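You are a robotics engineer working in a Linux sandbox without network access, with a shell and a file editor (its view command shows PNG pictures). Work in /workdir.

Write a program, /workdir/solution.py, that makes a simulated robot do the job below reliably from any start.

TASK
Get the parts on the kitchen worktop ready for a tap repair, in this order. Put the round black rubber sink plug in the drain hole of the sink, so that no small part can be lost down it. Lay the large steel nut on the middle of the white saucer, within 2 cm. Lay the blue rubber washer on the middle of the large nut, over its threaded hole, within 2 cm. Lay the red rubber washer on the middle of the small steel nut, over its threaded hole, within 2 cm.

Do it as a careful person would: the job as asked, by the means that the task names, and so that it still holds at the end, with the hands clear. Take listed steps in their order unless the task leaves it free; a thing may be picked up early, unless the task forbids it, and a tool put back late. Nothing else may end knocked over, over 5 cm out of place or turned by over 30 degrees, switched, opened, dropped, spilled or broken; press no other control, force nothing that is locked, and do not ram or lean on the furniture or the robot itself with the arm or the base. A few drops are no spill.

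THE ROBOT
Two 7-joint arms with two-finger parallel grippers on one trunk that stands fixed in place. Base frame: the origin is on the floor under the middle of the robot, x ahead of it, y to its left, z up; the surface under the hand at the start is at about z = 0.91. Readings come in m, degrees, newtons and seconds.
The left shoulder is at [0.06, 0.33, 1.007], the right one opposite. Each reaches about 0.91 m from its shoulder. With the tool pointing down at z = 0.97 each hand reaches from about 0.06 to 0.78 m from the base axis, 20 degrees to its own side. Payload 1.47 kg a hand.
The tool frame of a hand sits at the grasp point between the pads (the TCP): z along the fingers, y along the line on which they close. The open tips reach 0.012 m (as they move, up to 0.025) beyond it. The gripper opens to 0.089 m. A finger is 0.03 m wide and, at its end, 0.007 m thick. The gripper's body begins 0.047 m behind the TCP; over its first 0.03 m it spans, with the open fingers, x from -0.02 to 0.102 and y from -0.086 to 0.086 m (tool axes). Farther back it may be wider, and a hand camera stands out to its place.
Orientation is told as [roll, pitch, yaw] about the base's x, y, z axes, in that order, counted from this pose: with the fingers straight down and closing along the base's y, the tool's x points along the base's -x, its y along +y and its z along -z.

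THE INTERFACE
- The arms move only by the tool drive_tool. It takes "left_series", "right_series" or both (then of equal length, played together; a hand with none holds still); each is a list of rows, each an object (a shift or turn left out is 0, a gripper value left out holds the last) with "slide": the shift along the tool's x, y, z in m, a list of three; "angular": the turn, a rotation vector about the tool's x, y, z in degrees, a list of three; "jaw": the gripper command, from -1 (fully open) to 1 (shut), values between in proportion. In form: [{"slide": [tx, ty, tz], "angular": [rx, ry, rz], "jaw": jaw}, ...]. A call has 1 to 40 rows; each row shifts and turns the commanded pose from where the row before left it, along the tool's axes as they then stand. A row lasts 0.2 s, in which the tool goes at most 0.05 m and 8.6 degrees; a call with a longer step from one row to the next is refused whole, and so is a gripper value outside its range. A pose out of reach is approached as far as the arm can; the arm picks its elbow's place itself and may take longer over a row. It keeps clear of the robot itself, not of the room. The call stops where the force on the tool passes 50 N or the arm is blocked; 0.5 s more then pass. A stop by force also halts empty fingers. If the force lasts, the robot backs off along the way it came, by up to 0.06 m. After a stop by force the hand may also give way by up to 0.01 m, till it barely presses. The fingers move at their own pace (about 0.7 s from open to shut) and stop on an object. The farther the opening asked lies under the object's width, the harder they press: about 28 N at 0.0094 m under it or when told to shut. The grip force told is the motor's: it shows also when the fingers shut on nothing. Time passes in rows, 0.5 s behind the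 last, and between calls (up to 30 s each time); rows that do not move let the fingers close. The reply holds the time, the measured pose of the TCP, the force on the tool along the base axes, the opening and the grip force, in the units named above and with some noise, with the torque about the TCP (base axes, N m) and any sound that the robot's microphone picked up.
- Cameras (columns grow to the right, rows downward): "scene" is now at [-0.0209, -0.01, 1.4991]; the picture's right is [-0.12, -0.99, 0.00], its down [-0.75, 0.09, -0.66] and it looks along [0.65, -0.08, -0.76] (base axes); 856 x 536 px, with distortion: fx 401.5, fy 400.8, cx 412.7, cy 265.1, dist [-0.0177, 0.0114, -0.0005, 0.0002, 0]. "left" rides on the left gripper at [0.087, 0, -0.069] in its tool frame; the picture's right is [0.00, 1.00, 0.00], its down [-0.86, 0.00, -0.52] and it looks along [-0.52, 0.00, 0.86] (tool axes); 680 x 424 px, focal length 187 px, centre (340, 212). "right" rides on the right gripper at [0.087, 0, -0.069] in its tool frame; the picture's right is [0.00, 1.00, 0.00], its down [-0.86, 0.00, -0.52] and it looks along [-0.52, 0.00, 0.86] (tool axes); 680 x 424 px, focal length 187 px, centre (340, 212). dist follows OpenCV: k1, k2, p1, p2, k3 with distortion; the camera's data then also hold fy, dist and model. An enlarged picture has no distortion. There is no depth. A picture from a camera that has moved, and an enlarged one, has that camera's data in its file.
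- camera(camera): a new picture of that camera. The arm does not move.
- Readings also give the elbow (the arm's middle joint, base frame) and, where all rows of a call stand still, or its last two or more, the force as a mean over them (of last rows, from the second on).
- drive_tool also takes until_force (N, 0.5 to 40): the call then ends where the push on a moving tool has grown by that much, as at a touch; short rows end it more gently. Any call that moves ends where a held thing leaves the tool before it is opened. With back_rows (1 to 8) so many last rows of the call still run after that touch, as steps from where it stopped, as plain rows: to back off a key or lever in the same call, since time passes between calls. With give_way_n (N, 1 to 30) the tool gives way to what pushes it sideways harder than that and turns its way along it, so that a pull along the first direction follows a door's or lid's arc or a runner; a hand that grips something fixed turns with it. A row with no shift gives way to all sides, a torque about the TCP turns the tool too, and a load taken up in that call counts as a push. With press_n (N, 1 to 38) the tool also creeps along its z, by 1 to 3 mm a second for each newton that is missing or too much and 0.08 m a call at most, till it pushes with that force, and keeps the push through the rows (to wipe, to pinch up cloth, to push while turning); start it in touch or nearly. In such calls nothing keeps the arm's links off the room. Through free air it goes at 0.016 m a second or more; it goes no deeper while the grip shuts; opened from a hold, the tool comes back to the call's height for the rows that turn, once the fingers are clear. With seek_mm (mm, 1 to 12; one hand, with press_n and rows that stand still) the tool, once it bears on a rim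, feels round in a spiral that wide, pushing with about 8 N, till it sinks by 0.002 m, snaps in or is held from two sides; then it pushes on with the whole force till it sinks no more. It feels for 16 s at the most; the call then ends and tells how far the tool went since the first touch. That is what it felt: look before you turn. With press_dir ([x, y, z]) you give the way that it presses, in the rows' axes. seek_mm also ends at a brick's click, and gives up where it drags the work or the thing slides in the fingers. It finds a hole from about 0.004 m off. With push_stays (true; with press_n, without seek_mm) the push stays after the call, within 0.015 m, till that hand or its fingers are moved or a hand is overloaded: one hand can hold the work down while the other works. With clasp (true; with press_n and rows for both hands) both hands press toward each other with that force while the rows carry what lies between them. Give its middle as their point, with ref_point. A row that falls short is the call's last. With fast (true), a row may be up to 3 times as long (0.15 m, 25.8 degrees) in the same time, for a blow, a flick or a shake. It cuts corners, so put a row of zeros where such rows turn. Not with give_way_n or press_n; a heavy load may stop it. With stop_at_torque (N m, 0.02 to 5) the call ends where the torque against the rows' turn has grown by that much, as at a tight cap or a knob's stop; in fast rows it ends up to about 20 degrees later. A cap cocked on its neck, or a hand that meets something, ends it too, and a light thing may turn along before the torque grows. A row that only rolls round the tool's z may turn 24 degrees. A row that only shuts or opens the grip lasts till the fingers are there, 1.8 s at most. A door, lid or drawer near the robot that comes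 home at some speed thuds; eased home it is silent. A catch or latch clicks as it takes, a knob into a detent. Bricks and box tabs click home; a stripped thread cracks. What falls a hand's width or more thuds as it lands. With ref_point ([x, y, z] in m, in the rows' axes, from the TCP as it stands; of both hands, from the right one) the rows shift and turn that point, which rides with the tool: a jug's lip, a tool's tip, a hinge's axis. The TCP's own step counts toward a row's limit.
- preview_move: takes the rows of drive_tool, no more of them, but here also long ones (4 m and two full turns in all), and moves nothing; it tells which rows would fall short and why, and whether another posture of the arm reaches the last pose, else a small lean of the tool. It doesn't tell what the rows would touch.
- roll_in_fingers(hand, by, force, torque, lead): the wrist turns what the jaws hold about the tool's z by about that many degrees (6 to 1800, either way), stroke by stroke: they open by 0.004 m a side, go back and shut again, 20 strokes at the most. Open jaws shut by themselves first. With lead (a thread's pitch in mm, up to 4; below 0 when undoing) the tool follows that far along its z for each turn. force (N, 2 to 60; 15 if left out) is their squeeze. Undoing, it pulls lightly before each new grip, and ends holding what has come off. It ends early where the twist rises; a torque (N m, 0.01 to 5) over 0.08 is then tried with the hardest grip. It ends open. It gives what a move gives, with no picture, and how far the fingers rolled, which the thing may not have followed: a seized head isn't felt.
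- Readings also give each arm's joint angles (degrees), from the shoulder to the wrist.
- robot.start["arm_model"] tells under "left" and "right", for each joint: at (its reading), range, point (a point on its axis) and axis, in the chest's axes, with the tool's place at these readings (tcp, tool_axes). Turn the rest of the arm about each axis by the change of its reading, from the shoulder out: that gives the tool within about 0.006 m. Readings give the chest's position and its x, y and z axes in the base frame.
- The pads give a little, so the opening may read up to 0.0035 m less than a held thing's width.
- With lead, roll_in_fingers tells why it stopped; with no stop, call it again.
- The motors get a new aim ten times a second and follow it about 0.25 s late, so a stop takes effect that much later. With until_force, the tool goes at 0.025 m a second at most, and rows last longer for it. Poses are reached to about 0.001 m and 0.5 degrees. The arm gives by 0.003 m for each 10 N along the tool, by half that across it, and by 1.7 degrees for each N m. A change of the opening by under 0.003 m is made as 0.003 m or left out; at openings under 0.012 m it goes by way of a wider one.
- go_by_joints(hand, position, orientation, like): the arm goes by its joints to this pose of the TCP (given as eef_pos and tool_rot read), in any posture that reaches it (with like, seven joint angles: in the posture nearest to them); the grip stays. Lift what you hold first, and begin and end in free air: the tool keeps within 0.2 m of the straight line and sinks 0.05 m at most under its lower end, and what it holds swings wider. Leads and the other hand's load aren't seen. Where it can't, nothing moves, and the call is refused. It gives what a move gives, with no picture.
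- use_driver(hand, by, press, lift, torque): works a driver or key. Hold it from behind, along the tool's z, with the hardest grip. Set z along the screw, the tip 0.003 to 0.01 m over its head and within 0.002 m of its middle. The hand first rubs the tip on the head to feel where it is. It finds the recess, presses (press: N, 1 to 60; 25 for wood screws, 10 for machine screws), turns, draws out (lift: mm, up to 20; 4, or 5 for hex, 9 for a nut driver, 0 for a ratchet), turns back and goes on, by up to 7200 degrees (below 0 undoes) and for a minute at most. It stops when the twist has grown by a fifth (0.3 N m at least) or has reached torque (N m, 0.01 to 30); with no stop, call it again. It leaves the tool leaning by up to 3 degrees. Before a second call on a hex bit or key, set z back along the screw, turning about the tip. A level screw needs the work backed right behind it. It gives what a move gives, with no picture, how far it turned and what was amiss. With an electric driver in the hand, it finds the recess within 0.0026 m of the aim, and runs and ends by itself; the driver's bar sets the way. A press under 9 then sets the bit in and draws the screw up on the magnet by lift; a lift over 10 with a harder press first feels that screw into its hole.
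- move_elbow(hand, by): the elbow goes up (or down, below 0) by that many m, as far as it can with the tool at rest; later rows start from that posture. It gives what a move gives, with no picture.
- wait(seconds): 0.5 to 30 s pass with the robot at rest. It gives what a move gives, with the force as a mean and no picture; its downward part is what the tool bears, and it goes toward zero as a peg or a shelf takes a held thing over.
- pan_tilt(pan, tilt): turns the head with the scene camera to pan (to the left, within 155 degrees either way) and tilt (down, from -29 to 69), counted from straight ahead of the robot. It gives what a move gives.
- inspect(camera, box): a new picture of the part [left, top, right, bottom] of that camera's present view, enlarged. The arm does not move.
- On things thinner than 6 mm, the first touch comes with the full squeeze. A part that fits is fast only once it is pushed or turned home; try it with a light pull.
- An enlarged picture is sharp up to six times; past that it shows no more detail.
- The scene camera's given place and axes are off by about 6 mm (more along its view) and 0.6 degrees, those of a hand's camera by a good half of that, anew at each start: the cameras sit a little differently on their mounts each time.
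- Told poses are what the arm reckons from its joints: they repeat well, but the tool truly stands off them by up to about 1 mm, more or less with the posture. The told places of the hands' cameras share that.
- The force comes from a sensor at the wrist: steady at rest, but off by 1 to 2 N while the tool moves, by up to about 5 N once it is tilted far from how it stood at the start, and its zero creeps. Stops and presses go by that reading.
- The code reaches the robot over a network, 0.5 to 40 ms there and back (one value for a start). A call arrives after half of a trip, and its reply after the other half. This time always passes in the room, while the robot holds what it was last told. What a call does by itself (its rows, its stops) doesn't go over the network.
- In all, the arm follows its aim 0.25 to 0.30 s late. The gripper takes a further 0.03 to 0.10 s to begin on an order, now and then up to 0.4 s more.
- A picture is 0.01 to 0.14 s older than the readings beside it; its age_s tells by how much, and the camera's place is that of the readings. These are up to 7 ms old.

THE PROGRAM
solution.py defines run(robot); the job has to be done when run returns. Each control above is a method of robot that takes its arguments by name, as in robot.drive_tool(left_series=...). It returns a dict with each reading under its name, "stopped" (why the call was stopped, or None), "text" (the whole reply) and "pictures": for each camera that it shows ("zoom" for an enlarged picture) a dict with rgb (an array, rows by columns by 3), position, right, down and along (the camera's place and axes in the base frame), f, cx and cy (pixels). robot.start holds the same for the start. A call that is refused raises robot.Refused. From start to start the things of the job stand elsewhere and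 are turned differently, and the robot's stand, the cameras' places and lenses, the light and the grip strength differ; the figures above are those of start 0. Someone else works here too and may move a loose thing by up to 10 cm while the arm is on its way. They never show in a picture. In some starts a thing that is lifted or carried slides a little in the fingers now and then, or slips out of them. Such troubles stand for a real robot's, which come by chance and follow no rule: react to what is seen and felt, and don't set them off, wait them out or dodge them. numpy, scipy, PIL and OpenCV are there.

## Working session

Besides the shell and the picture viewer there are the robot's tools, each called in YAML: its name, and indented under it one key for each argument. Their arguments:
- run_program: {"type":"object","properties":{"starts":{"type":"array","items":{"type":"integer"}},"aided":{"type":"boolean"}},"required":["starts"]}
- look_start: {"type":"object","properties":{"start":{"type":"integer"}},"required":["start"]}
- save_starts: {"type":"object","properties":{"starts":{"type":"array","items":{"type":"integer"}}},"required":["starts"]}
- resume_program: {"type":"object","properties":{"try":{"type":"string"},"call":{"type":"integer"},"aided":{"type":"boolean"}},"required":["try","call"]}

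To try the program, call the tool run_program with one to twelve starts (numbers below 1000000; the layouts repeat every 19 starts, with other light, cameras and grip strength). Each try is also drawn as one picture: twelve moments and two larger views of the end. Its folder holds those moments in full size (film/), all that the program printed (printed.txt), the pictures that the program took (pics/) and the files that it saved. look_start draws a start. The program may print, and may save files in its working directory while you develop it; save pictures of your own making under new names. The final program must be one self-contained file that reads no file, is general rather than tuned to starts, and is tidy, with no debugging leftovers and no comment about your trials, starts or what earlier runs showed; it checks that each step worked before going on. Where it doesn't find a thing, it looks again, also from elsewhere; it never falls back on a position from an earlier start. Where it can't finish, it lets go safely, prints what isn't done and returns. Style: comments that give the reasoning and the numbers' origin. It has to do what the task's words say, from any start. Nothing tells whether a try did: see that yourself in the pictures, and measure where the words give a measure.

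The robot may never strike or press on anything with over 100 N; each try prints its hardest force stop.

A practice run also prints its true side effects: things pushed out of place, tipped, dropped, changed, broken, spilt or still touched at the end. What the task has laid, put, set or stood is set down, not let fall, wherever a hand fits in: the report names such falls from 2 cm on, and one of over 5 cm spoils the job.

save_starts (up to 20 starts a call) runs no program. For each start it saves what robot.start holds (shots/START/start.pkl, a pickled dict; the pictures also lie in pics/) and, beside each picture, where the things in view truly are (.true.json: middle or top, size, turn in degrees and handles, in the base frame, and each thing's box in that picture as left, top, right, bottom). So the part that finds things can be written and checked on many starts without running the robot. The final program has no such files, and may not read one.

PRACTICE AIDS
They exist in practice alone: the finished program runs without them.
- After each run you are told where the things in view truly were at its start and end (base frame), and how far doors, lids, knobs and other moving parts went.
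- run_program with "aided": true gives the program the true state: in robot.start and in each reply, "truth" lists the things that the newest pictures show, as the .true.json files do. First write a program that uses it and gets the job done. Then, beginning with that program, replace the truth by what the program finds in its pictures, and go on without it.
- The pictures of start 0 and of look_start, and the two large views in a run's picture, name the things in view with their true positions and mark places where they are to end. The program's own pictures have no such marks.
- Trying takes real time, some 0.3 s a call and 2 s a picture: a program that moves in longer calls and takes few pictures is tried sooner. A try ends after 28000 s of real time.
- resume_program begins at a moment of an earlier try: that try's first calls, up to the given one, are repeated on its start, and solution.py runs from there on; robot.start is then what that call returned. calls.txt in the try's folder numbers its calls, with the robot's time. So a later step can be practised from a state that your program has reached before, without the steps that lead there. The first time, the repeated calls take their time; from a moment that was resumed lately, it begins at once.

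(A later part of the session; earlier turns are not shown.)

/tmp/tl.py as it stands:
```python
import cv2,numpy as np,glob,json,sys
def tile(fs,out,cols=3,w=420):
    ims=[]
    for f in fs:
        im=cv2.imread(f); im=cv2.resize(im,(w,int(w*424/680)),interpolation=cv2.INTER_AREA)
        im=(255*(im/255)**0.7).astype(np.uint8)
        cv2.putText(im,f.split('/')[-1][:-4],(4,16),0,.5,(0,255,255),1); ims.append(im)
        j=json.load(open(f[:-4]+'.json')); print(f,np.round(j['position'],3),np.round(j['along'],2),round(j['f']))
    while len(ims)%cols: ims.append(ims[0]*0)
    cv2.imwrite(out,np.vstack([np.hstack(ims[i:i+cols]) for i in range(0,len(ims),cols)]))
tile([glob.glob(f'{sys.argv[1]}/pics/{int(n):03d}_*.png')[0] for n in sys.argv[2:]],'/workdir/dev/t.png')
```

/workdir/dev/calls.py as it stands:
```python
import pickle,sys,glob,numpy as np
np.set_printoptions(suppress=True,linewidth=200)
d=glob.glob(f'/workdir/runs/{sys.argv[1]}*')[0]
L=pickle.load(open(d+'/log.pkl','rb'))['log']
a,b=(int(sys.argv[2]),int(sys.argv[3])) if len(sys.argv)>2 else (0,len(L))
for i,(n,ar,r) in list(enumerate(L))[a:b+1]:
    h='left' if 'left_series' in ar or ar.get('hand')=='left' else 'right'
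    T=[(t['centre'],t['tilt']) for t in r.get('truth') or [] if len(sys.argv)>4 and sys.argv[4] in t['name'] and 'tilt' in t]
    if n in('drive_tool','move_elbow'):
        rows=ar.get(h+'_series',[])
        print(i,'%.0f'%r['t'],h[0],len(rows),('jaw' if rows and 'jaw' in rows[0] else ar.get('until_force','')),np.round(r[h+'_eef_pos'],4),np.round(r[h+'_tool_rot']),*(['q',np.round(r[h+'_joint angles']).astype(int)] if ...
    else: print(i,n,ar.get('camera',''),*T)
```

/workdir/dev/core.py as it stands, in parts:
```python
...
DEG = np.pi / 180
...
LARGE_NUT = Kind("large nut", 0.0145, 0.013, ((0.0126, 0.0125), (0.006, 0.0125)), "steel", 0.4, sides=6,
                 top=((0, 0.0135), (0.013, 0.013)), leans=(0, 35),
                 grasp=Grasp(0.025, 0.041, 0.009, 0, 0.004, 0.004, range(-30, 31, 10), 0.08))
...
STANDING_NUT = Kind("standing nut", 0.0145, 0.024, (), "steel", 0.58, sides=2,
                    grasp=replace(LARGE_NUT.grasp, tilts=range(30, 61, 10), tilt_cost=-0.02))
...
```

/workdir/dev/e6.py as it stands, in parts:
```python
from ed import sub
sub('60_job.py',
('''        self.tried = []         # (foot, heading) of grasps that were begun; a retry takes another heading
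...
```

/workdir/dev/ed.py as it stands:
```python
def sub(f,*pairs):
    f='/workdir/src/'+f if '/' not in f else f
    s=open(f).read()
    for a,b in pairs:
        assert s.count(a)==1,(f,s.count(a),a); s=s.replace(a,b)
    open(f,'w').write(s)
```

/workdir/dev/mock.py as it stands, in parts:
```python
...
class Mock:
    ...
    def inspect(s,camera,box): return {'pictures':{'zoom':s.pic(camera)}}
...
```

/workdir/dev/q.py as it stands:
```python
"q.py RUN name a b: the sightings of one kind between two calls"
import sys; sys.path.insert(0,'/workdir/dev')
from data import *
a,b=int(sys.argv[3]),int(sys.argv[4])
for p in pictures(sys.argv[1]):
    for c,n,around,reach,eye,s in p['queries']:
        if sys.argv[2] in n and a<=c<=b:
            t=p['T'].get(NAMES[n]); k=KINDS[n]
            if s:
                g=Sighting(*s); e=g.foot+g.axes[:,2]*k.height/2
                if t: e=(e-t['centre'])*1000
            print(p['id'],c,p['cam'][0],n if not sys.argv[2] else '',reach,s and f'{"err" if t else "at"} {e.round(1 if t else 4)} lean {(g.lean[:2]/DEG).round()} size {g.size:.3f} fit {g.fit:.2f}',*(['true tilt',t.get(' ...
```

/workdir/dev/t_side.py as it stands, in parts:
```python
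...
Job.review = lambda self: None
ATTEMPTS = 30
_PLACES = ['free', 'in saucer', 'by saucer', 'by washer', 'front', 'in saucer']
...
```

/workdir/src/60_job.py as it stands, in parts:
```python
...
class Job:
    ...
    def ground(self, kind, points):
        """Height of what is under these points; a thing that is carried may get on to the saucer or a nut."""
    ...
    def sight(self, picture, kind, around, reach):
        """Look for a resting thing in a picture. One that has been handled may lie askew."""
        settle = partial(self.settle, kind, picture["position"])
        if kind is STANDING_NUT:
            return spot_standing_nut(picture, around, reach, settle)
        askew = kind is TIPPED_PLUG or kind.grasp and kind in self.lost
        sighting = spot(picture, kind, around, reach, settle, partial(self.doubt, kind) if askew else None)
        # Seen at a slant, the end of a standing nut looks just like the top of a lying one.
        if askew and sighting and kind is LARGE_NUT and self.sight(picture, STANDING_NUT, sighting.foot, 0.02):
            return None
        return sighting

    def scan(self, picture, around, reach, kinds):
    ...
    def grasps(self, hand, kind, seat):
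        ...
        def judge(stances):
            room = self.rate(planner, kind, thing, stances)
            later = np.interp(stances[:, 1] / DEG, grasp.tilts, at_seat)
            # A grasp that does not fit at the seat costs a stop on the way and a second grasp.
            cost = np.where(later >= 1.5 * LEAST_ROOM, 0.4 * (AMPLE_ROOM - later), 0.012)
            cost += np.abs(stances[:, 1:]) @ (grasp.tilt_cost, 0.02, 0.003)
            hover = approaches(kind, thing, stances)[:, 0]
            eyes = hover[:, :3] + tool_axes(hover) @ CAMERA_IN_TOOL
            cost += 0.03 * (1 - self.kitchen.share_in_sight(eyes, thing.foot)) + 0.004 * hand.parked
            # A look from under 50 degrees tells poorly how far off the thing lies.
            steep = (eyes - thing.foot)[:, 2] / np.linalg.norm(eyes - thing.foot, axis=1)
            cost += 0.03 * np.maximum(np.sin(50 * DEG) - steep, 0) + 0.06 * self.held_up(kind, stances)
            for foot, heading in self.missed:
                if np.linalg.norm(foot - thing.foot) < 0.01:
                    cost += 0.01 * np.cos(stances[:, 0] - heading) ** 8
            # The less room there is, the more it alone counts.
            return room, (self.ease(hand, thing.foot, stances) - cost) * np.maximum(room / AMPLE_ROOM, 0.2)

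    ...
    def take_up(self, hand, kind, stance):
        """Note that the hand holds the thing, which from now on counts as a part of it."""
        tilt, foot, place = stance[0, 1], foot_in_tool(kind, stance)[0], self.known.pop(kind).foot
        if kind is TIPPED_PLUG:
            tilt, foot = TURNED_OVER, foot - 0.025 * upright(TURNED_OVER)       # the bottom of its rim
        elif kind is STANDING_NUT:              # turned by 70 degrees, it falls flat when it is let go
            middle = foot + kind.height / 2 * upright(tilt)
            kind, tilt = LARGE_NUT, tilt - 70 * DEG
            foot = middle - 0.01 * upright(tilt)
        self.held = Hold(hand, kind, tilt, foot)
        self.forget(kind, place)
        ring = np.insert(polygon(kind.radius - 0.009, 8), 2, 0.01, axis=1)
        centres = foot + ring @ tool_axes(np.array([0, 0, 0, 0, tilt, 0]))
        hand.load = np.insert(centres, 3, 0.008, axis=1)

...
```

run_program:
  starts: [191,195,200]
  aided: true

```text
start 191: the program ran to its end; ended at 670 s after 286 calls; force stops 0; side effects: none; picture: runs/045_start191/film.png
truly, at the start (base frame, m): sink plug middle [0.602, -0.128, 0.925], turned 114.0 degrees; sink outlet top [0.525, 0.345, 0.767], turned -90.0 degrees; m sixteen nut middle [0.262, -0.445, 0.916], turned -7.0 degrees; saucer middle [0.413, -0.299, 0.919], turned 168.0 degrees; trap washer middle [0.287, -0.216, 0.911], turned 119.0 degrees; hose washer middle [0.469, -0.575, 0.911], turned 154.0 degrees; m ten nut middle [0.537, -0.444, 0.914], turned 151.0 degrees; key tag middle [0.32, -0.519, 0.911], turned 0.0 degrees; kettle lid middle [0.661, -0.639, 1.136], turned to -0.0 degrees (shut 0.0, open 82.0); sponge middle [0.582, 0.6, 0.926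]; kettle middle [0.666, -0.664, 1.03], turned -78.0 degrees; kettle switch middle [0.58, -0.707, 0.948], turned to 0.0 degrees (shut 0.0, open 14.0); tea towel middle [0.021, 0.615, 1.019], its own corners [[0.029, 0.648, 0.643], [0.017, 0.59, 0.647], [-0.019, 0.6, 1.242], [0.023, 0.649, 1.228]], 4% lying open; dish cloth middle [0.608, 0.105, 0.997], its own corners [[0.633, 0.07, 0.944], [0.598, 0.156, 0.957], [0.579, 0.151, 0.958], [0.611, 0.064, 0.945]], 20% lying open; kettle base middle [0.66, -0.635, 0.921], turned -78.0 degrees; washing-up liquid bottle middle [0.715, 0.6, 1.04], turned -48.0 degrees
truly, at the end (base frame, m): sink plug middle [0.602, -0.128, 0.925], turned 114.0 degrees; sink outlet top [0.525, 0.345, 0.767], turned -90.0 degrees; m sixteen nut middle [0.398, -0.319, 0.927], turned 132.0 degrees; saucer middle [0.412, -0.304, 0.919], turned 169.0 degrees; trap washer middle [0.287, -0.216, 0.911], turned 119.0 degrees; hose washer middle [0.469, -0.575, 0.911], turned 154.0 degrees; m ten nut middle [0.537, -0.444, 0.914], turned 151.0 degrees; key tag middle [0.32, -0.519, 0.911], turned 0.0 degrees; dishwasher start key middle [0.248, -0.315, 0.815], slid to -0.0 (shut 0.0, open 0.003); checked hand towel middle [-0.108, 0.621, 1.023], its own corners [[-0.215, 0.61, 0.655], [-0.053, 0.595, 0.656], [-0.126, 0.571, 1.222], [-0.098, 0.649, 1.219]], 5% lying open; kettle switch middle [0.58, -0.707, 0.948], turned to 0.0 degrees (shut 0.0, open 14.0); cutlery drawer middle [0.448, -0.74, 0.797], slid to 0.0 (shut 0.0, open 0.42)
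truly, parts that move: kettle lid turns from 0 (shut) to 82 (open) degrees: -0 at the start, -0 to -0 on the way, -0 at the end; kettle switch turns from 0 (shut) to 14 (open) degrees: 0 at the start, 0 to 0 on the way, 0 at the end; dishwasher start key slides from 0 (shut) to 3 (open) mm: -0 at the start, -0 to -0 on the way, -0 at the end; cutlery drawer slides from 0 (shut) to 420 (open) mm: 0 at the start, 0 to 0 on the way, 0 at the end; tap lever turns from 0 (shut) to 28 (open) degrees: -0 at the start, -0 to -0 on the way, -0 at the end; dishwasher quick key slides from 0 (shut) to 3 (open) mm: -0 at the start, -0 to -0 on the way, -0 at the end; dishwasher rinse key slides from 0 (shut) to 3 (open) mm: -0 at the start, -0 to -0 on the way, -0 at the end; portion drawer slides from 0 (shut) to 420 (open) mm: 0 at the start, 0 to 0 on the way, 0 at the end
back: dropped.
   nut 271 [ 0.412 -0.307  0.927] 90 saucer [ 0.412 -0.304  0.919]
Setback: the large nut has tipped over.
  GRIP 280 [42. 30.  0.  0.] width 0.0288
   nut 282 [ 0.398 -0.319  0.964] 90 saucer [ 0.412 -0.304  0.919]
Setback: there is no free spot for the large nut.
   nut 282 [ 0.398 -0.319  0.964] 90 saucer [ 0.412 -0.304  0.919]
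Setback: there is no free spot for the large nut.
   nut 282 [ 0.398 -0.319  0.964] 90 saucer [ 0.412 -0.304  0.919]
Setback: there is no free spot for the large nut.
   nut 282 [ 0.398 -0.319  0.964] 90 saucer [ 0.412 -0.304  0.919]
Setback: there is no free spot for the large nut.
   nut 282 [ 0.398 -0.319  0.964] 90 saucer [ 0.412 -0.304  0.919]
Setback: there is no free spot for the large nut.
   nut 282 [ 0.398 -0.319  0.964] 90 saucer [ 0.412 -0.304  0.919]
Setback: there is no free spot for the large nut.
   nut 282 [ 0.398 -0.319  0.964] 90 saucer [ 0.412 -0.304  0.919]
Setback: there is no free spot for the large nut.
   nut 282 [ 0.398 -0.319  0.964] 90 saucer [ 0.412 -0.304  0.919]
Setback: there is no free spot for the large nut.
   nut 282 [ 0.398 -0.319  0.964] 90 saucer [ 0.412 -0.304  0.919]
Setback: there is no free spot for the large nut.
   nut 282 [ 0.398 -0.319  0.964] 90 saucer [ 0.412 -0.304  0.919]
Setback: there is no free spot for the large nut.
   nut 282 [ 0.398 -0.319  0.964] 90 saucer [ 0.412 -0.304  0.919]
Setback: there is no free spot for the large nut.
   nut 282 [ 0.398 -0.319  0.964] 90 saucer [ 0.412 -0.304  0.919]
Setback: there is no free spot for the large nut.
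   nut 282 [ 0.398 -0.319  0.964] 90 saucer [ 0.412 -0.304  0.919]
Setback: there is no free spot for the large nut.
   nut 282 [ 0.398 -0.319  0.964] 90 saucer [ 0.412 -0.304  0.919]
Setback: there is no free spot for the large nut.
   nut 282 [ 0.398 -0.319  0.964] 90 saucer [ 0.412 -0.304  0.919]
Setback: there is no free spot for the large nut.
   nut 282 [ 0.398 -0.319  0.964] 90 saucer [ 0.412 -0.304  0.919]
Setback: there is no free spot for the large nut.
   nut 282 [ 0.398 -0.319  0.964] 90 saucer [ 0.412 -0.304  0.919]
Setback: there is no free spot for the large nut.
   nut 282 [ 0.398 -0.319  0.964] 90 saucer [ 0.412 -0.304  0.919]
Setback: there is no free spot for the large nut.
   nut 282 [ 0.398 -0.319  0.964] 90 saucer [ 0.412 -0.304  0.919]
Setback: there is no free spot for the large nut.
Setback: there is no free spot for the large nut.
Not done: the large nut is not on the saucer.
cpu 249 wall 725

start 195: the program ran to its end; ended at 392 s after 207 calls; force stops 0; side effects: none; picture: runs/045_start195/film.png
truly, at the start (base frame, m): sink plug middle [0.693, -0.082, 0.925], turned -66.0 degrees; sink outlet top [0.525, 0.345, 0.767], turned -90.0 degrees; m sixteen nut middle [0.298, -0.31, 0.916], turned 167.0 degrees; saucer middle [0.558, -0.339, 0.919], turned -119.0 degrees; trap washer middle [0.283, -0.432, 0.911], turned -11.0 degrees; hose washer middle [0.316, -0.501, 0.911], turned 100.0 degrees; m ten nut middle [0.412, -0.37, 0.914], turned -21.0 degrees; key tag middle [0.32, -0.447, 0.911], turned 0.0 degrees; dishwasher start key middle [0.248, -0.315, 0.815], slid to -0.0 (shut 0.0, open 0.003); sponge middle [0.582, 0.6, 0.926]; tea towel middle [0.021, 0.615, 1.019], its own corners [[0.029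, 0.648, 0.643], [0.017, 0.59, 0.647], [-0.019, 0.6, 1.242], [0.023, 0.649, 1.228]], 4% lying open; dish cloth middle [0.608, 0.105, 0.997], its own corners [[0.633, 0.07, 0.944], [0.598, 0.156, 0.957], [0.579, 0.151, 0.958], [0.611, 0.064, 0.945]], 20% lying open; kettle lid middle [0.661, -0.639, 1.136], turned to -0.0 degrees (shut 0.0, open 82.0); washing-up liquid bottle middle [0.715, 0.6, 1.04], turned -48.0 degrees
truly, at the end (base frame, m): sink plug middle [0.693, -0.082, 0.925], turned -66.0 degrees; sink outlet top [0.525, 0.345, 0.767], turned -90.0 degrees; m sixteen nut middle [0.56, -0.35, 0.921], turned 13.0 degrees; saucer middle [0.559, -0.35, 0.919], turned -121.0 degrees; trap washer middle [0.283, -0.432, 0.911], turned -11.0 degrees; hose washer middle [0.316, -0.501, 0.911], turned 100.0 degrees; m ten nut middle [0.412, -0.37, 0.914], turned -21.0 degrees; key tag middle [0.32, -0.447, 0.911], turned 0.0 degrees; tea towel middle [0.021, 0.615, 1.019], its own corners [[0.029, 0.648, 0.643], [0.017, 0.59, 0.647], [-0.019, 0.6, 1.242], [0.023, 0.649, 1.228]], 4% lying open; dishwasher start key middle [0.248, -0.315, 0.815], slid to -0.0 (shut 0.0, open 0.003); cutlery drawer middle [0.448, -0.74, 0.797], slid to 0.0 (shut 0.0, open 0.42); sponge middle [0.582, 0.6, 0.926]; kettle switch middle [0.58, -0.707, 0.948], turned to 0.0 degrees (shut 0.0, open 14.0)
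truly, parts that move: dishwasher start key slides from 0 (shut) to 3 (open) mm: -0 at the start, -0 to -0 on the way, -0 at the end; kettle lid turns from 0 (shut) to 82 (open) degrees: -0 at the start, -0 to -0 on the way, -0 at the end; kettle switch turns from 0 (shut) to 14 (open) degrees: 0 at the start, 0 to 0 on the way, 0 at the end; cutlery drawer slides from 0 (shut) to 420 (open) mm: 0 at the start, 0 to 0 on the way, 0 at the end; tap lever turns from 0 (shut) to 28 (open) degrees: -0 at the start, -0 to -0 on the way, -0 at the end; dishwasher rinse key slides from 0 (shut) to 3 (open) mm: -0 at the start, -0 to -0 on the way, -0 at the end; dishwasher quick key slides from 0 (shut) to 3 (open) mm: -0 at the start, -0 to -0 on the way, -0 at the end; dishwasher door turns from 0 (shut) to 89 (open) degrees: 0 at the start, 0 to 0 on the way, 0 at the end
STOOD 50 large nut free [ 0.389 -0.273  0.916] tilt 180 head 48 drop 0.012
   nut 50 [ 0.389 -0.273  0.916] 180 saucer [ 0.558 -0.339  0.919]
Setback: dropped.
STOOD 69 large nut in saucer [ 0.532 -0.343  0.923] tilt 9 head 0 drop 0.012
   nut 69 [ 0.532 -0.343  0.923] 9 saucer [ 0.555 -0.344  0.919]
Setback: dropped.
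STOOD 91 large nut by saucer [ 0.512 -0.278  0.922] tilt 90 head 330 drop 0.012
   nut 91 [ 0.512 -0.278  0.922] 90 saucer [ 0.555 -0.344  0.919]
Setback: dropped.
   nut 92 [ 0.512 -0.278  0.922] 90 saucer [ 0.555 -0.344  0.919]
Setback: the large nut has tipped over.
  GRIP 103 [-3. 60.  0.  0.] width 0.0288
   nut 114 [ 0.466 -0.238  0.916] 0 saucer [ 0.559 -0.35   0.919]
no stance
The large nut is on the saucer, 0.002 m from its middle.
   nut 139 [ 0.561 -0.35   0.921] 0 saucer [ 0.559 -0.35   0.919]
no stance
The large nut is on the saucer, 0.001 m from its middle.
   nut 162 [ 0.56  -0.351  0.921] 0 saucer [ 0.559 -0.35   0.919]
STOOD 182 large nut in saucer [ 0.546 -0.338  0.921] tilt 180 head 330 drop 0.012
   nut 182 [ 0.546 -0.338  0.921] 180 saucer [ 0.559 -0.35   0.919]
Setback: dropped.
The large nut is on the saucer, 0.001 m from its middle.
   nut 206 [ 0.56  -0.35   0.921] 180 saucer [ 0.559 -0.35   0.919]
cpu 94 wall 401

start 200: the program ran to its end; ended at 351 s after 158 calls; force stops 0; side effects: none; picture: runs/045_start200/film.png
truly, at the start (base frame, m): sink plug middle [0.656, -0.083, 0.925], turned 63.0 degrees; sink outlet top [0.525, 0.345, 0.767], turned -90.0 degrees; m sixteen nut middle [0.501, -0.205, 0.916], turned -156.0 degrees; saucer middle [0.54, -0.328, 0.919], turned 154.0 degrees; trap washer middle [0.44, -0.286, 0.911], turned -86.0 degrees; hose washer middle [0.318, -0.239, 0.911], turned 130.0 degrees; m ten nut middle [0.514, -0.519, 0.914], turned 35.0 degrees; tap lever middle [0.623, 0.026, 1.064], turned to -0.0 degrees (shut 0.0, open 28.0); dish cloth middle [0.608, 0.105, 0.997], its own corners [[0.633, 0.07, 0.944], [0.598, 0.156, 0.957], [0.579, 0.151, 0.958], [0.611, 0.064,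 0.945]], 20% lying open; dishwasher start key middle [0.248, -0.315, 0.815], slid to -0.0 (shut 0.0, open 0.003); key tag middle [0.32, -0.56, 0.911], turned 0.0 degrees; kettle cord middle [0.747, -0.266, 0.945]
truly, at the end (base frame, m): sink plug middle [0.656, -0.083, 0.925], turned 63.0 degrees; sink outlet top [0.525, 0.345, 0.767], turned -90.0 degrees; m sixteen nut middle [0.553, -0.305, 0.922], turned 87.0 degrees; saucer middle [0.467, -0.373, 0.919], turned 157.0 degrees; trap washer middle [0.44, -0.286, 0.911], turned -86.0 degrees; hose washer middle [0.318, -0.239, 0.911], turned 130.0 degrees; m ten nut middle [0.514, -0.519, 0.914], turned 35.0 degrees; key tag middle [0.32, -0.56, 0.911], turned 0.0 degrees; tea towel middle [0.021, 0.615, 1.019], its own corners [[0.029, 0.648, 0.643], [0.017, 0.59, 0.647], [-0.019, 0.6, 1.242], [0.023, 0.649, 1.228]], 4% lying open; dishwasher start key middle [0.248, -0.315, 0.815], slid to -0.0 (shut 0.0, open 0.003); kettle switch middle [0.58, -0.707, 0.948], turned to 0.0 degrees (shut 0.0, open 14.0); cutlery drawer middle [0.448, -0.74, 0.797], slid to 0.0 (shut 0.0, open 0.42); kettle middle [0.666, -0.664, 1.03], turned -78.0 degrees; kettle base middle [0.66, -0.635, 0.921], turned -78.0 degrees; kettle lid middle [0.661, -0.639, 1.136], turned to -0.0 degrees (shut 0.0, open 82.0); checked hand towel middle [-0.108, 0.621, 1.023], its own corners [[-0.215, 0.61, 0.655], [-0.053, 0.595, 0.656], [-0.126, 0.571, 1.222], [-0.098, 0.649, 1.219]], 5% lying open
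truly, parts that move: tap lever turns from 0 (shut) to 28 (open) degrees: -0 at the start, -0 to -0 on the way, -0 at the end; dishwasher start key slides from 0 (shut) to 3 (open) mm: -0 at the start, -0 to -0 on the way, -0 at the end; kettle switch turns from 0 (shut) to 14 (open) degrees: 0 at the start, 0 to 0 on the way, 0 at the end; kettle lid turns from 0 (shut) to 82 (open) degrees: -0 at the start, -0 to -0 on the way, -0 at the end; cutlery drawer slides from 0 (shut) to 420 (open) mm: 0 at the start, 0 to 0 on the way, 0 at the end; dishwasher door turns from 0 (shut) to 89 (open) degrees: 0 at the start, 0 to 0 on the way, 0 at the end; portion drawer slides from 0 (shut) to 420 (open) mm: 0 at the start, 0 to 0 on the way, 0 at the end
tback: there is no free spot for the large nut.
   nut 154 [ 0.554 -0.305  0.96 ] 90 saucer [ 0.467 -0.373  0.919]
Setback: there is no free spot for the large nut.
   nut 154 [ 0.554 -0.305  0.96 ] 90 saucer [ 0.467 -0.373  0.919]
Setback: there is no free spot for the large nut.
   nut 154 [ 0.554 -0.305  0.96 ] 90 saucer [ 0.467 -0.373  0.919]
Setback: there is no free spot for the large nut.
   nut 154 [ 0.554 -0.305  0.96 ] 90 saucer [ 0.467 -0.373  0.919]
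Setback: there is no free spot for the large nut.
   nut 154 [ 0.554 -0.305  0.96 ] 90 saucer [ 0.467 -0.373  0.919]
Setback: there is no free spot for the large nut.
   nut 154 [ 0.554 -0.305  0.96 ] 90 saucer [ 0.467 -0.373  0.919]
Setback: there is no free spot for the large nut.
   nut 154 [ 0.554 -0.305  0.96 ] 90 saucer [ 0.467 -0.373  0.919]
Setback: there is no free spot for the large nut.
   nut 154 [ 0.554 -0.305  0.96 ] 90 saucer [ 0.467 -0.373  0.919]
Setback: there is no free spot for the large nut.
   nut 154 [ 0.554 -0.305  0.96 ] 90 saucer [ 0.467 -0.373  0.919]
Setback: there is no free spot for the large nut.
   nut 154 [ 0.554 -0.305  0.96 ] 90 saucer [ 0.467 -0.373  0.919]
Setback: there is no free spot for the large nut.
   nut 154 [ 0.554 -0.305  0.96 ] 90 saucer [ 0.467 -0.373  0.919]
Setback: there is no free spot for the large nut.
   nut 154 [ 0.554 -0.305  0.96 ] 90 saucer [ 0.467 -0.373  0.919]
Setback: there is no free spot for the large nut.
   nut 154 [ 0.554 -0.305  0.96 ] 90 saucer [ 0.467 -0.373  0.919]
Setback: there is no free spot for the large nut.
   nut 154 [ 0.554 -0.305  0.96 ] 90 saucer [ 0.467 -0.373  0.919]
Setback: there is no free spot for the large nut.
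   nut 154 [ 0.554 -0.305  0.96 ] 90 saucer [ 0.467 -0.373  0.919]
Setback: there is no free spot for the large nut.
   nut 154 [ 0.554 -0.305  0.96 ] 90 saucer [ 0.467 -0.373  0.919]
Setback: there is no free spot for the large nut.
   nut 154 [ 0.554 -0.305  0.96 ] 90 saucer [ 0.467 -0.373  0.919]
Setback: there is no free spot for the large nut.
   nut 154 [ 0.554 -0.305  0.96 ] 90 saucer [ 0.467 -0.373  0.919]
Setback: there is no free spot for the large nut.
   nut 154 [ 0.554 -0.305  0.96 ] 90 saucer [ 0.467 -0.373  0.919]
Setback: there is no free spot for the large nut.
   nut 154 [ 0.554 -0.305  0.96 ] 90 saucer [ 0.467 -0.373  0.919]
Setback: there is no free spot for the large nut.
Setback: there is no free spot for the large nut.
Not done: the large nut is not on the saucer.
cpu 98 wall 361
```

```bash
cd /workdir && for s in 191 200; do grep -v "no free spot" runs/045_start$s/printed.txt | uniq; echo; done; tail -22 runs/045_start195/verb.txt; cd dev; cat > /tmp/tt.py <<'EOF'
from data import *
from state import job_at
import inspect; print(inspect.signature(job_at))
EOF
PYTHONPATH=. python3 /tmp/tt.py; cat state.py
```

```text
STOOD 61 large nut free [ 0.402 -0.521  0.916] tilt 180 head 0 drop 0.012
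   nut 61 [ 0.402 -0.521  0.916] 180 saucer [ 0.413 -0.299  0.919]
Setback: dropped.
STOOD 82 large nut in saucer [ 0.376 -0.315  0.926] tilt 20 head 54 drop 0.012
   nut 82 [ 0.376 -0.315  0.926] 20 saucer [ 0.408 -0.298  0.919]
Setback: dropped.
STOOD 105 large nut by saucer [ 0.345 -0.401  0.916] tilt 180 head 42 drop 0.012
   nut 105 [ 0.345 -0.401  0.916] 180 saucer [ 0.408 -0.299  0.919]
Setback: dropped.
STOOD 129 large nut by washer [ 0.285 -0.17   0.922] tilt 90 head 312 drop 0.012
   nut 129 [ 0.285 -0.17   0.922] 90 saucer [ 0.408 -0.299  0.919]
Setback: dropped.
   nut 130 [ 0.285 -0.17   0.922] 90 saucer [ 0.408 -0.299  0.919]
Setback: the large nut has tipped over.
  GRIP 143 [126.  40.   0.   0.] width 0.0288
The large nut is on the saucer, 0.009 m from its middle.
   nut 158 [ 0.417 -0.297  0.921] 0 saucer [ 0.408 -0.299  0.919]
   nut 171 [ 0.34  -0.278  0.921] 20 saucer [ 0.409 -0.3    0.919]
Setback: it slipped out of the fingers.
   nut 177 [ 0.341 -0.274  0.916] 0 saucer [ 0.409 -0.3    0.919]
Setback: the large nut is not where it was seen.
   nut 243 [ 0.341 -0.274  0.916] 0 saucer [ 0.409 -0.3    0.919]
Setback: the large nut is not where it was seen.
STOOD 270 large nut in saucer [ 0.412 -0.307  0.927] tilt 90 head 42 drop 0.012
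   nut 270 [ 0.412 -0.307  0.927] 90 saucer [ 0.412 -0.304  0.919]
Setback: dropped.
   nut 271 [ 0.412 -0.307  0.927] 90 saucer [ 0.412 -0.304  0.919]
Setback: the large nut has tipped over.
  GRIP 280 [42. 30.  0.  0.] width 0.0288
   nut 282 [ 0.398 -0.319  0.964] 90 saucer [ 0.412 -0.304  0.919]
Not done: the large nut is not on the saucer.
cpu 249 wall 725

STOOD 41 large nut free [ 0.436 -0.232  0.922] tilt 90 head 336 drop 0.012
   nut 41 [ 0.436 -0.232  0.922] 90 saucer [ 0.54  -0.328  0.919]
Setback: dropped.
   nut 42 [ 0.436 -0.232  0.922] 90 saucer [ 0.54  -0.328  0.919]
Setback: the large nut has tipped over.
  GRIP 51 [-18.  40.   0.   0.] width 0.0288
The large nut is on the saucer, 0.002 m from its middle.
   nut 70 [ 0.466 -0.373  0.921] 0 saucer [ 0.468 -0.374  0.919]
   nut 85 [ 0.472 -0.37   0.921] 0 saucer [ 0.468 -0.374  0.919]
Setback: it slipped out of the fingers.
STOOD 105 large nut in saucer [ 0.459 -0.395  0.921] tilt 180 head 30 drop 0.012
   nut 105 [ 0.459 -0.395  0.921] 180 saucer [ 0.468 -0.374  0.919]
Setback: dropped.
STOOD 125 large nut by saucer [ 0.623 -0.434  0.922] tilt 90 head 330 drop 0.012
   nut 125 [ 0.623 -0.434  0.922] 90 saucer [ 0.467 -0.373  0.919]
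Setback: dropped.
   nut 126 [ 0.623 -0.434  0.922] 90 saucer [ 0.467 -0.373  0.919]
Setback: the large nut has tipped over.
  GRIP 135 [303.  40.   0.   0.] width 0.0288
   nut 138 [ 0.574 -0.303  0.924] 87 saucer [ 0.467 -0.373  0.919]
Setback: it slipped out of the fingers.
   nut 142 [ 0.572 -0.306  0.922] 90 saucer [ 0.467 -0.373  0.919]
Setback: the large nut has tipped over.
  GRIP 152 [357.  30.   0.   0.] width 0.0288
   nut 154 [ 0.554 -0.305  0.96 ] 90 saucer [ 0.467 -0.373  0.919]
Not done: the large nut is not on the saucer.
cpu 98 wall 361

  #6 r [-0.303 -0.866  1.02 ] [0. 0. 0.] m 0.041
  #10 l [-0.303  0.094  1.1  ] [0. 0. 0.] m 0.039
  #12 l [-0.049  0.     0.915] [0. 0. 0.] m 0.067
  #27 l [-0.306  0.095  1.02 ] [0. 0. 0.] m 0.039
  #32 r [-0.244 -0.643  0.979] [137. -30.  -0.] m -0.008
  #44 r [-0.151 -0.642  0.964] [48. 60. -0.] m 0.011
  #52 r [-0.117 -0.611  0.979] [ 13. -30.  -0.] m -0.009
  #63 r [-0.035 -0.693  0.969] [ 0. 60. -0.] m 0.017
  #73 r [ 0.016 -0.703  0.987] [-93. -24. -10.] m -0.010
  #85 r [-0.053 -0.577  0.964] [-30.  60.  -0.] m 0.012
  #95 r [-0.055 -0.62   0.968] [-3. 60. -0.] m 0.002
  #107 r [-0.064 -0.562  0.978] [102. -10.  -0.] m 0.025
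  #117 r [-0.056 -0.599  0.979] [-78. -30.  -0.] m -0.005
  #128 r [ 0.033 -0.683  0.984] [-126.  -30.   -0.] m 0.033
  #140 r [ 0.023 -0.71   0.984] [-123.  -30.   -0.] m -0.013
  #151 r [ 0.033 -0.692  0.984] [-126.  -30.   -0.] m 0.033
  #163 r [ 0.021 -0.71   0.984] [-127.  -30.   -0.] m -0.013
  #176 r [-0.006 -0.661  0.969] [-30.  60.  -0.] m 0.016
  #184 r [ 0.025 -0.688  0.986] [-47. -10.  -0.] m 0.009
  #195 r [ 0.018 -0.69   0.986] [-18. -10.  -0.] m 0.038
  #207 r [-0.306 -0.865  1.02 ] [0. 0. 0.] m 0.041
"a Job as it stood after a call of a logged aided run (things level, from the truth)"
import sys; sys.path.insert(0,'/workdir/dev')
from data import *
def job_at(run,call):
    L=pickle.load(open(glob.glob(f'/workdir/runs/{run}*')[0]+'/log.pkl','rb'))['log']; st={};T={}
    for _,_,r in L[:call+1]:
        st.update(r)
        for t in r.get('truth') or []: T[t['name']]=t
    class R: start={**st,'pictures':{'scene':None}}
    j=Job(R); j.kitchen=j.kitchen; j.kitchen.origin[:2]=T['sink outlet']['top'][:2]; j.kitchen.surveyed=True
    for k in (*LOOSE,DRAIN):
        f=foot({'T':T},k,'T')
        if f is not None: j.known[k]=Sighting(f,T[NAMES[k.name]].get('yaw',0)*DEG)
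    return j,TTraceback (most recent call last):
  File "/tmp/tt.py", line 1, in <module>
    from data import *
  File "/workdir/dev/data.py", line 2, in <module>
    import numpy as np,cv2,core
ModuleNotFoundError: No module named 'cv2'
```

```bash
cd /workdir/dev && OMP_NUM_THREADS=1 python3 q.py 045_start191 "nut" 168 246 | grep -v small | cut -c1-150 | head -70; sed -n '/def travel/,/^    def [a-z_]*(.*/p' ../src/30_hand.py
```

```text
045_191/200 171 r  0.17 err [0.6 3.5 1.3] lean [  0. -15.] size 1.000 fit 0.72 true tilt 12
045_191/205 175 r  0.03 None true tilt 0
045_191/206 176 r  0.13 None true tilt 0
045_191/207 177 r  0.17 None true tilt 0
045_191/211 180 s  0.17 err [-12.4  -0.2   0.5] lean [0. 0.] size 1.000 fit 0.84 true tilt 0
045_191/212 181 r  0.17 None true tilt 0
045_191/213 182 s  0.17 err [-12.4  -0.2   0.5] lean [0. 0.] size 1.000 fit 0.84 true tilt 0
045_191/216 185 s  0.17 None true tilt 0
045_191/219 188 s  0.17 None true tilt 0
045_191/222 191 s  0.17 None true tilt 0
045_191/225 194 s  0.17 None true tilt 0
045_191/226 195 s  0.17 None true tilt 0
045_191/229 198 s  0.17 None true tilt 0
045_191/232 201 s  0.17 None true tilt 0
045_191/235 204 s  0.17 None true tilt 0
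045_191/237 206 r  0.17 err [ 2.1 -2.   3.8] lean [-10. -10.] size 1.039 fit 0.74 true tilt 0
045_191/239 208 r  0.17 err [ 2.3 -2.1  2.4] lean [-5. -5.] size 1.039 fit 0.73 true tilt 0
045_191/242 210 r  0.17 None true tilt 0
045_191/246 213 r  0.17 None true tilt 0
045_191/248 215 r  0.17 None true tilt 0
045_191/250 217 r  0.17 None true tilt 0
045_191/252 219 r  0.17 None true tilt 0
045_191/255 221 r  0.17 None true tilt 0
045_191/257 223 r  0.17 None true tilt 0
045_191/264 229 l  0.17 None true tilt 0
045_191/270 235 r  0.17 err [ 2.  -0.6  5.6] lean [-15. -15.] size 1.013 fit 0.74 true tilt 0
045_191/273 238 r  0.03 None true tilt 0
045_191/273 238 r  0.06 None true tilt 0
045_191/274 239 r  0.13 err [15.2 -4.4 16.5] lean [0. 0.] size 0.961 fit 0.41 true tilt 0
045_191/277 241 r  0.03 None true tilt 0
045_191/278 242 r  0.13 None true tilt 0
045_191/279 243 r  0.17 None true tilt 0
045_191/282 246 s  0.17 err [-12.4  -0.3   0.5] lean [0. 0.] size 1.000 fit 0.84 true tilt 0
    def travel(self, options, merits, fall=None):
        """Go to the first pose of the best option that a way leads to, and return its index."""
        planner = self.planner()
        merits = np.array(merits, float)
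        for _ in range(4):
            if merits.max() == -np.inf:
                break
            best = merits.argmax()
            corners = planner.route(options[best], self.way_in, fall)
            if corners is not None:
                if stride(corners[-1] - corners[0]) > 0.08:
                    self.way_in = corners
                for corner, room in planner.legs(corners):
                    self.go(corner, careful=room < CAREFUL_ROOM or not self.kitchen.surveyed)
                return best
            # Options much like this one would be shut off in the same way.
            goals = planner.unwound(options[:, 0])
            merits[stride(goals - goals[best]) < 0.08] = -np.inf
        raise NoWay(f"no clear way for the {self.name} hand")

    def park(self):
```

```bash
cd /workdir/dev && OMP_NUM_THREADS=1 python3 calls.py 045_start195 95 115 | cut -c1-220
```

```text
95 inspect right
96 inspect right
97 203 r 1 10 [ 0.4701 -0.2755  0.9685] [  0.  60. 177.] q [  -6  -29   12  154 -146    6  154] w 0.0405 G 0.1 F [-0.2  1.  -1.5] 
98 inspect right
99 209 r 4 10 [ 0.5018 -0.2776  0.9477] [  0.  60. 177.] q [   0  -19    6  150 -149   13  156] w 0.0405 G 0.1 F [-0.4  1.7 -0.7] 
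100 211 r 6 2.5 [ 0.5018 -0.2773  0.9351] [  0.  60. 177.] q [   2  -17    5  151 -150   16  158] w 0.0405 G 0.2 F [ 0.2  0.9 -0.4]  the force on the tool changed by as much as 
101 212 r 1 10 [ 0.5014 -0.277   0.939 ] [  0.  60. 177.] q [   1  -18    6  151 -150   15  157] w 0.0405 G 0.1 F [ 0.2  1.2 -1.7] 
102 213 r 1 jaw [ 0.5015 -0.277   0.9392] [  0.  60. 177.] q [   1  -18    6  151 -150   15  157] w 0.0288 G 28.0 F [ 0.   1.1 -1.4] 
103 214 r 1 10 [ 0.502  -0.2771  0.9477] [ -0.  60. 177.] q [   1  -19    5  150 -149   13  156] w 0.0288 G 28.1 F [ 0.1  1.  -1.9] 
104 216 r 4 10 [ 0.47   -0.2762  0.9685] [ -0.  60. 176.] q [   0  -28    5  155 -142    8  148] w 0.0288 G 28.0 F [ 0.1  0.9 -1.9] 
105 225 r 40 10 [ 0.4634 -0.2239  0.9767] [ -0.  -2. -90.] q [  50   26  -48   91 -163  -73   90] w 0.0288 G 27.8 F [-0.4 -0.6 -0.7] 
106 226 r 5 10 [ 0.4625 -0.2172  0.9772] [ -0. -10. -78.] q [  58   28  -52   90 -168  -72   84] w 0.0288 G 27.8 F [-1.   0.3 -0.6] 
107 inspect right
108 227 r 2 10 [ 0.4627 -0.2204  0.9655] [ -0. -10. -78.] q [  60   30  -56   92 -165  -71   81] w 0.0288 G 27.7 F [-0.5  0.6 -0.2] 
109 228 r 2 10 [ 0.4631 -0.223   0.9529] [ -0. -10. -78.] q [  60   30  -56   94 -165  -69   80] w 0.0288 G 28.1 F [-0.2  0.3 -0.3] 
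110 231 r 8 2.5 [ 0.4631 -0.2234  0.9374] [ -0. -10. -78.] q [  62   32  -59   95 -161  -67   78] w 0.0288 G 28.0 F [-0.9  0.3  0.4]  the force on the tool changed by as much as 
111 232 r 1 jaw [ 0.4631 -0.2234  0.9374] [ -0. -10. -78.] q [  62   32  -59   95 -161  -67   78] w 0.0416 G 0.1 F [-0.6  0.3 -0.1] 
112 233 r 2 10 [ 0.4633 -0.2238  0.9532] [ -0. -10. -78.] q [  62   32  -60   94 -162  -69   78] w 0.0416 G 0.0 F [-0.5  0.6 -0.3] 
113 234 r 3 10 [ 0.4621 -0.2171  0.9777] [  0. -10. -78.] q [  63   31  -61   91 -162  -73   79] w 0.0416 G 0.1 F [-0.2  0.3 -0.1] 
114 237 r 4  [ 0.4897 -0.2243  0.9848] [  6.   0. -53.] q [  48   25  -51   90 -155  -70   46] w 0.0416 G 0.1 F [-0.3  0.3 -0.6] 
115 239 r 10  [ 0.5419 -0.2223  0.9902] [  6. -11.  18.] q [  29   28  -32   79 -154  -70  -26] w 0.0416 G 0.1 F [ 0.1 -0.6 -0.5] 
```

```bash
cd /workdir/dev && python3 /tmp/tl.py ../runs/045_start191 200 205 206 211 237 270 273 277 278; grep -n "#1[7-9][0-9]\|#2[3-6][0-9]" ../runs/045_start191/verb.txt
```

```text
../runs/045_start191/pics/200_zoom.png [ 0.292 -0.343  1.078] [ 0.11  0.22 -0.97] 200
../runs/045_start191/pics/205_zoom.png [ 0.442 -0.314  1.03 ] [-0.68  0.26 -0.68] 880
../runs/045_start191/pics/206_zoom.png [ 0.442 -0.314  1.03 ] [-0.68  0.26 -0.68] 187
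../runs/045_start191/pics/211_zoom.png [-0.038 -0.044  1.494] [ 0.5  -0.35 -0.79] 1739
../runs/045_start191/pics/237_zoom.png [ 0.391 -0.258  1.206] [-0.49 -0.18 -0.86] 322
../runs/045_start191/pics/270_zoom.png [ 0.352 -0.225  1.205] [-0.09 -0.51 -0.85] 303
../runs/045_start191/pics/273_zoom.png [ 0.44  -0.294  1.039] [-0.66  0.14 -0.74] 900
../runs/045_start191/pics/277_zoom.png [ 0.478 -0.323  1.012] [-0.83  0.3  -0.48] 1105
../runs/045_start191/pics/278_zoom.png [ 0.478 -0.323  1.012] [-0.83  0.3  -0.48] 187
20:  #174 r [-0.18  -0.627  0.986] [-16. -16.   4.] m -0.006
32:  #233 l [-0.304  0.095  1.1  ] [120.   0.   0.] m 0.035
33:  #235 r [-0.188 -0.655  1.136] [80.  0.  0.] m 0.072
34:  #237 r [-0.178 -0.611  0.987] [-22. -11.  -9.] m -0.013
35:  #249 r [-0.214 -0.613  0.979] [160. -30.  -0.] m -0.008
36:  #252 r [-0.203 -0.613  0.979] [160. -30.  -0.] m -0.017
37:  #264 r [-0.152 -0.693  0.969] [42. 60. -0.] m 0.015
```

View /workdir/dev/t.png

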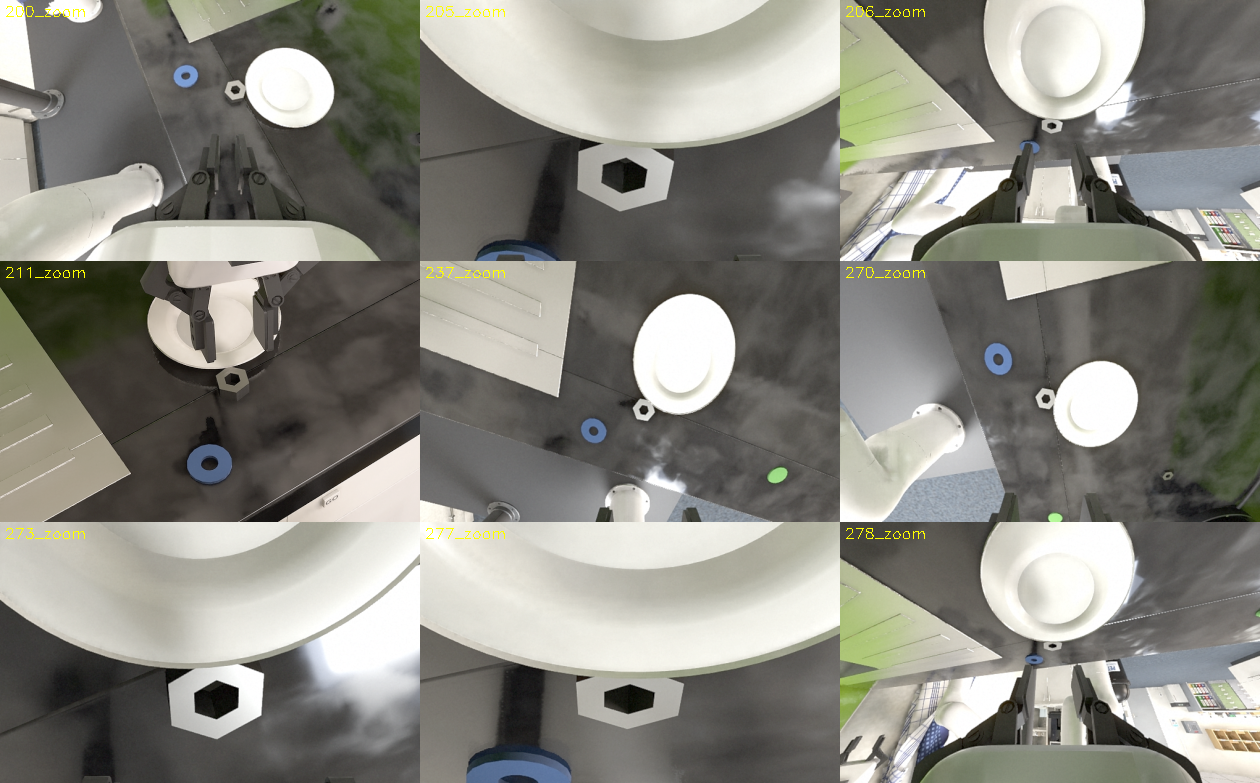

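```bash
cd /workdir/dev && python3 - <<'EOF'
from ed import sub
sub('60_job.py',
('''            kind, tilt = LARGE_NUT, tilt - 70 * DEG
''','''            kind, tilt = LARGE_NUT, max(tilt - 70 * DEG, min(LARGE_NUT.grasp.tilts) * DEG)
'''),
('''# turned by 70 degrees, it falls flat when it is let go''','''# turned by over 30 degrees, it falls flat when it is let go'''),
('''            # A look from under 50 degrees''','''            # Seen across the saucer's rim, a thing beside it is hidden or seems to lie on it.
            sight = thing.foot + np.multiply.outer((0.05, 0.09, 0.13), eyes - thing.foot)
            cost += 0.02 * (self.ground(kind, sight) > sight[..., 2]).any(0)
            # A look from under 50 degrees'''),
('''        if askew and sighting and kind is LARGE_NUT and self.sight(picture, STANDING_NUT, sighting.foot, 0.02):
            return None
        return sighting
''','''        suspect = sighting and askew and kind is LARGE_NUT
        return None if suspect and self.sight(picture, STANDING_NUT, sighting.foot, 0.02) else sighting
'''),
)
EOF
sed -i "s/^_PLACES = .*/_PLACES = ['in saucer', 'by saucer', 'in saucer', 'by washer', 'front', 'in saucer', 'free']/" t_side.py; sed -i "s/^ATTEMPTS = 30/ATTEMPTS = 28/" t_side.py; python3 build.py log check verb t_side; sed -n '/def surface/,/^    def fall/p' ../src/10_room.py
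```

```text
    def surface(self, xy):
        """Height of the counter or of the basin's floor at these places."""
        local = xy[..., :2] - self.origin[:2]
        return np.select([inset(local, BASIN) > 0, inset(local, SHEET) > 0], [BASIN_Z, SHEET_Z], WORKTOP_Z)

    def fall(self, points):
```

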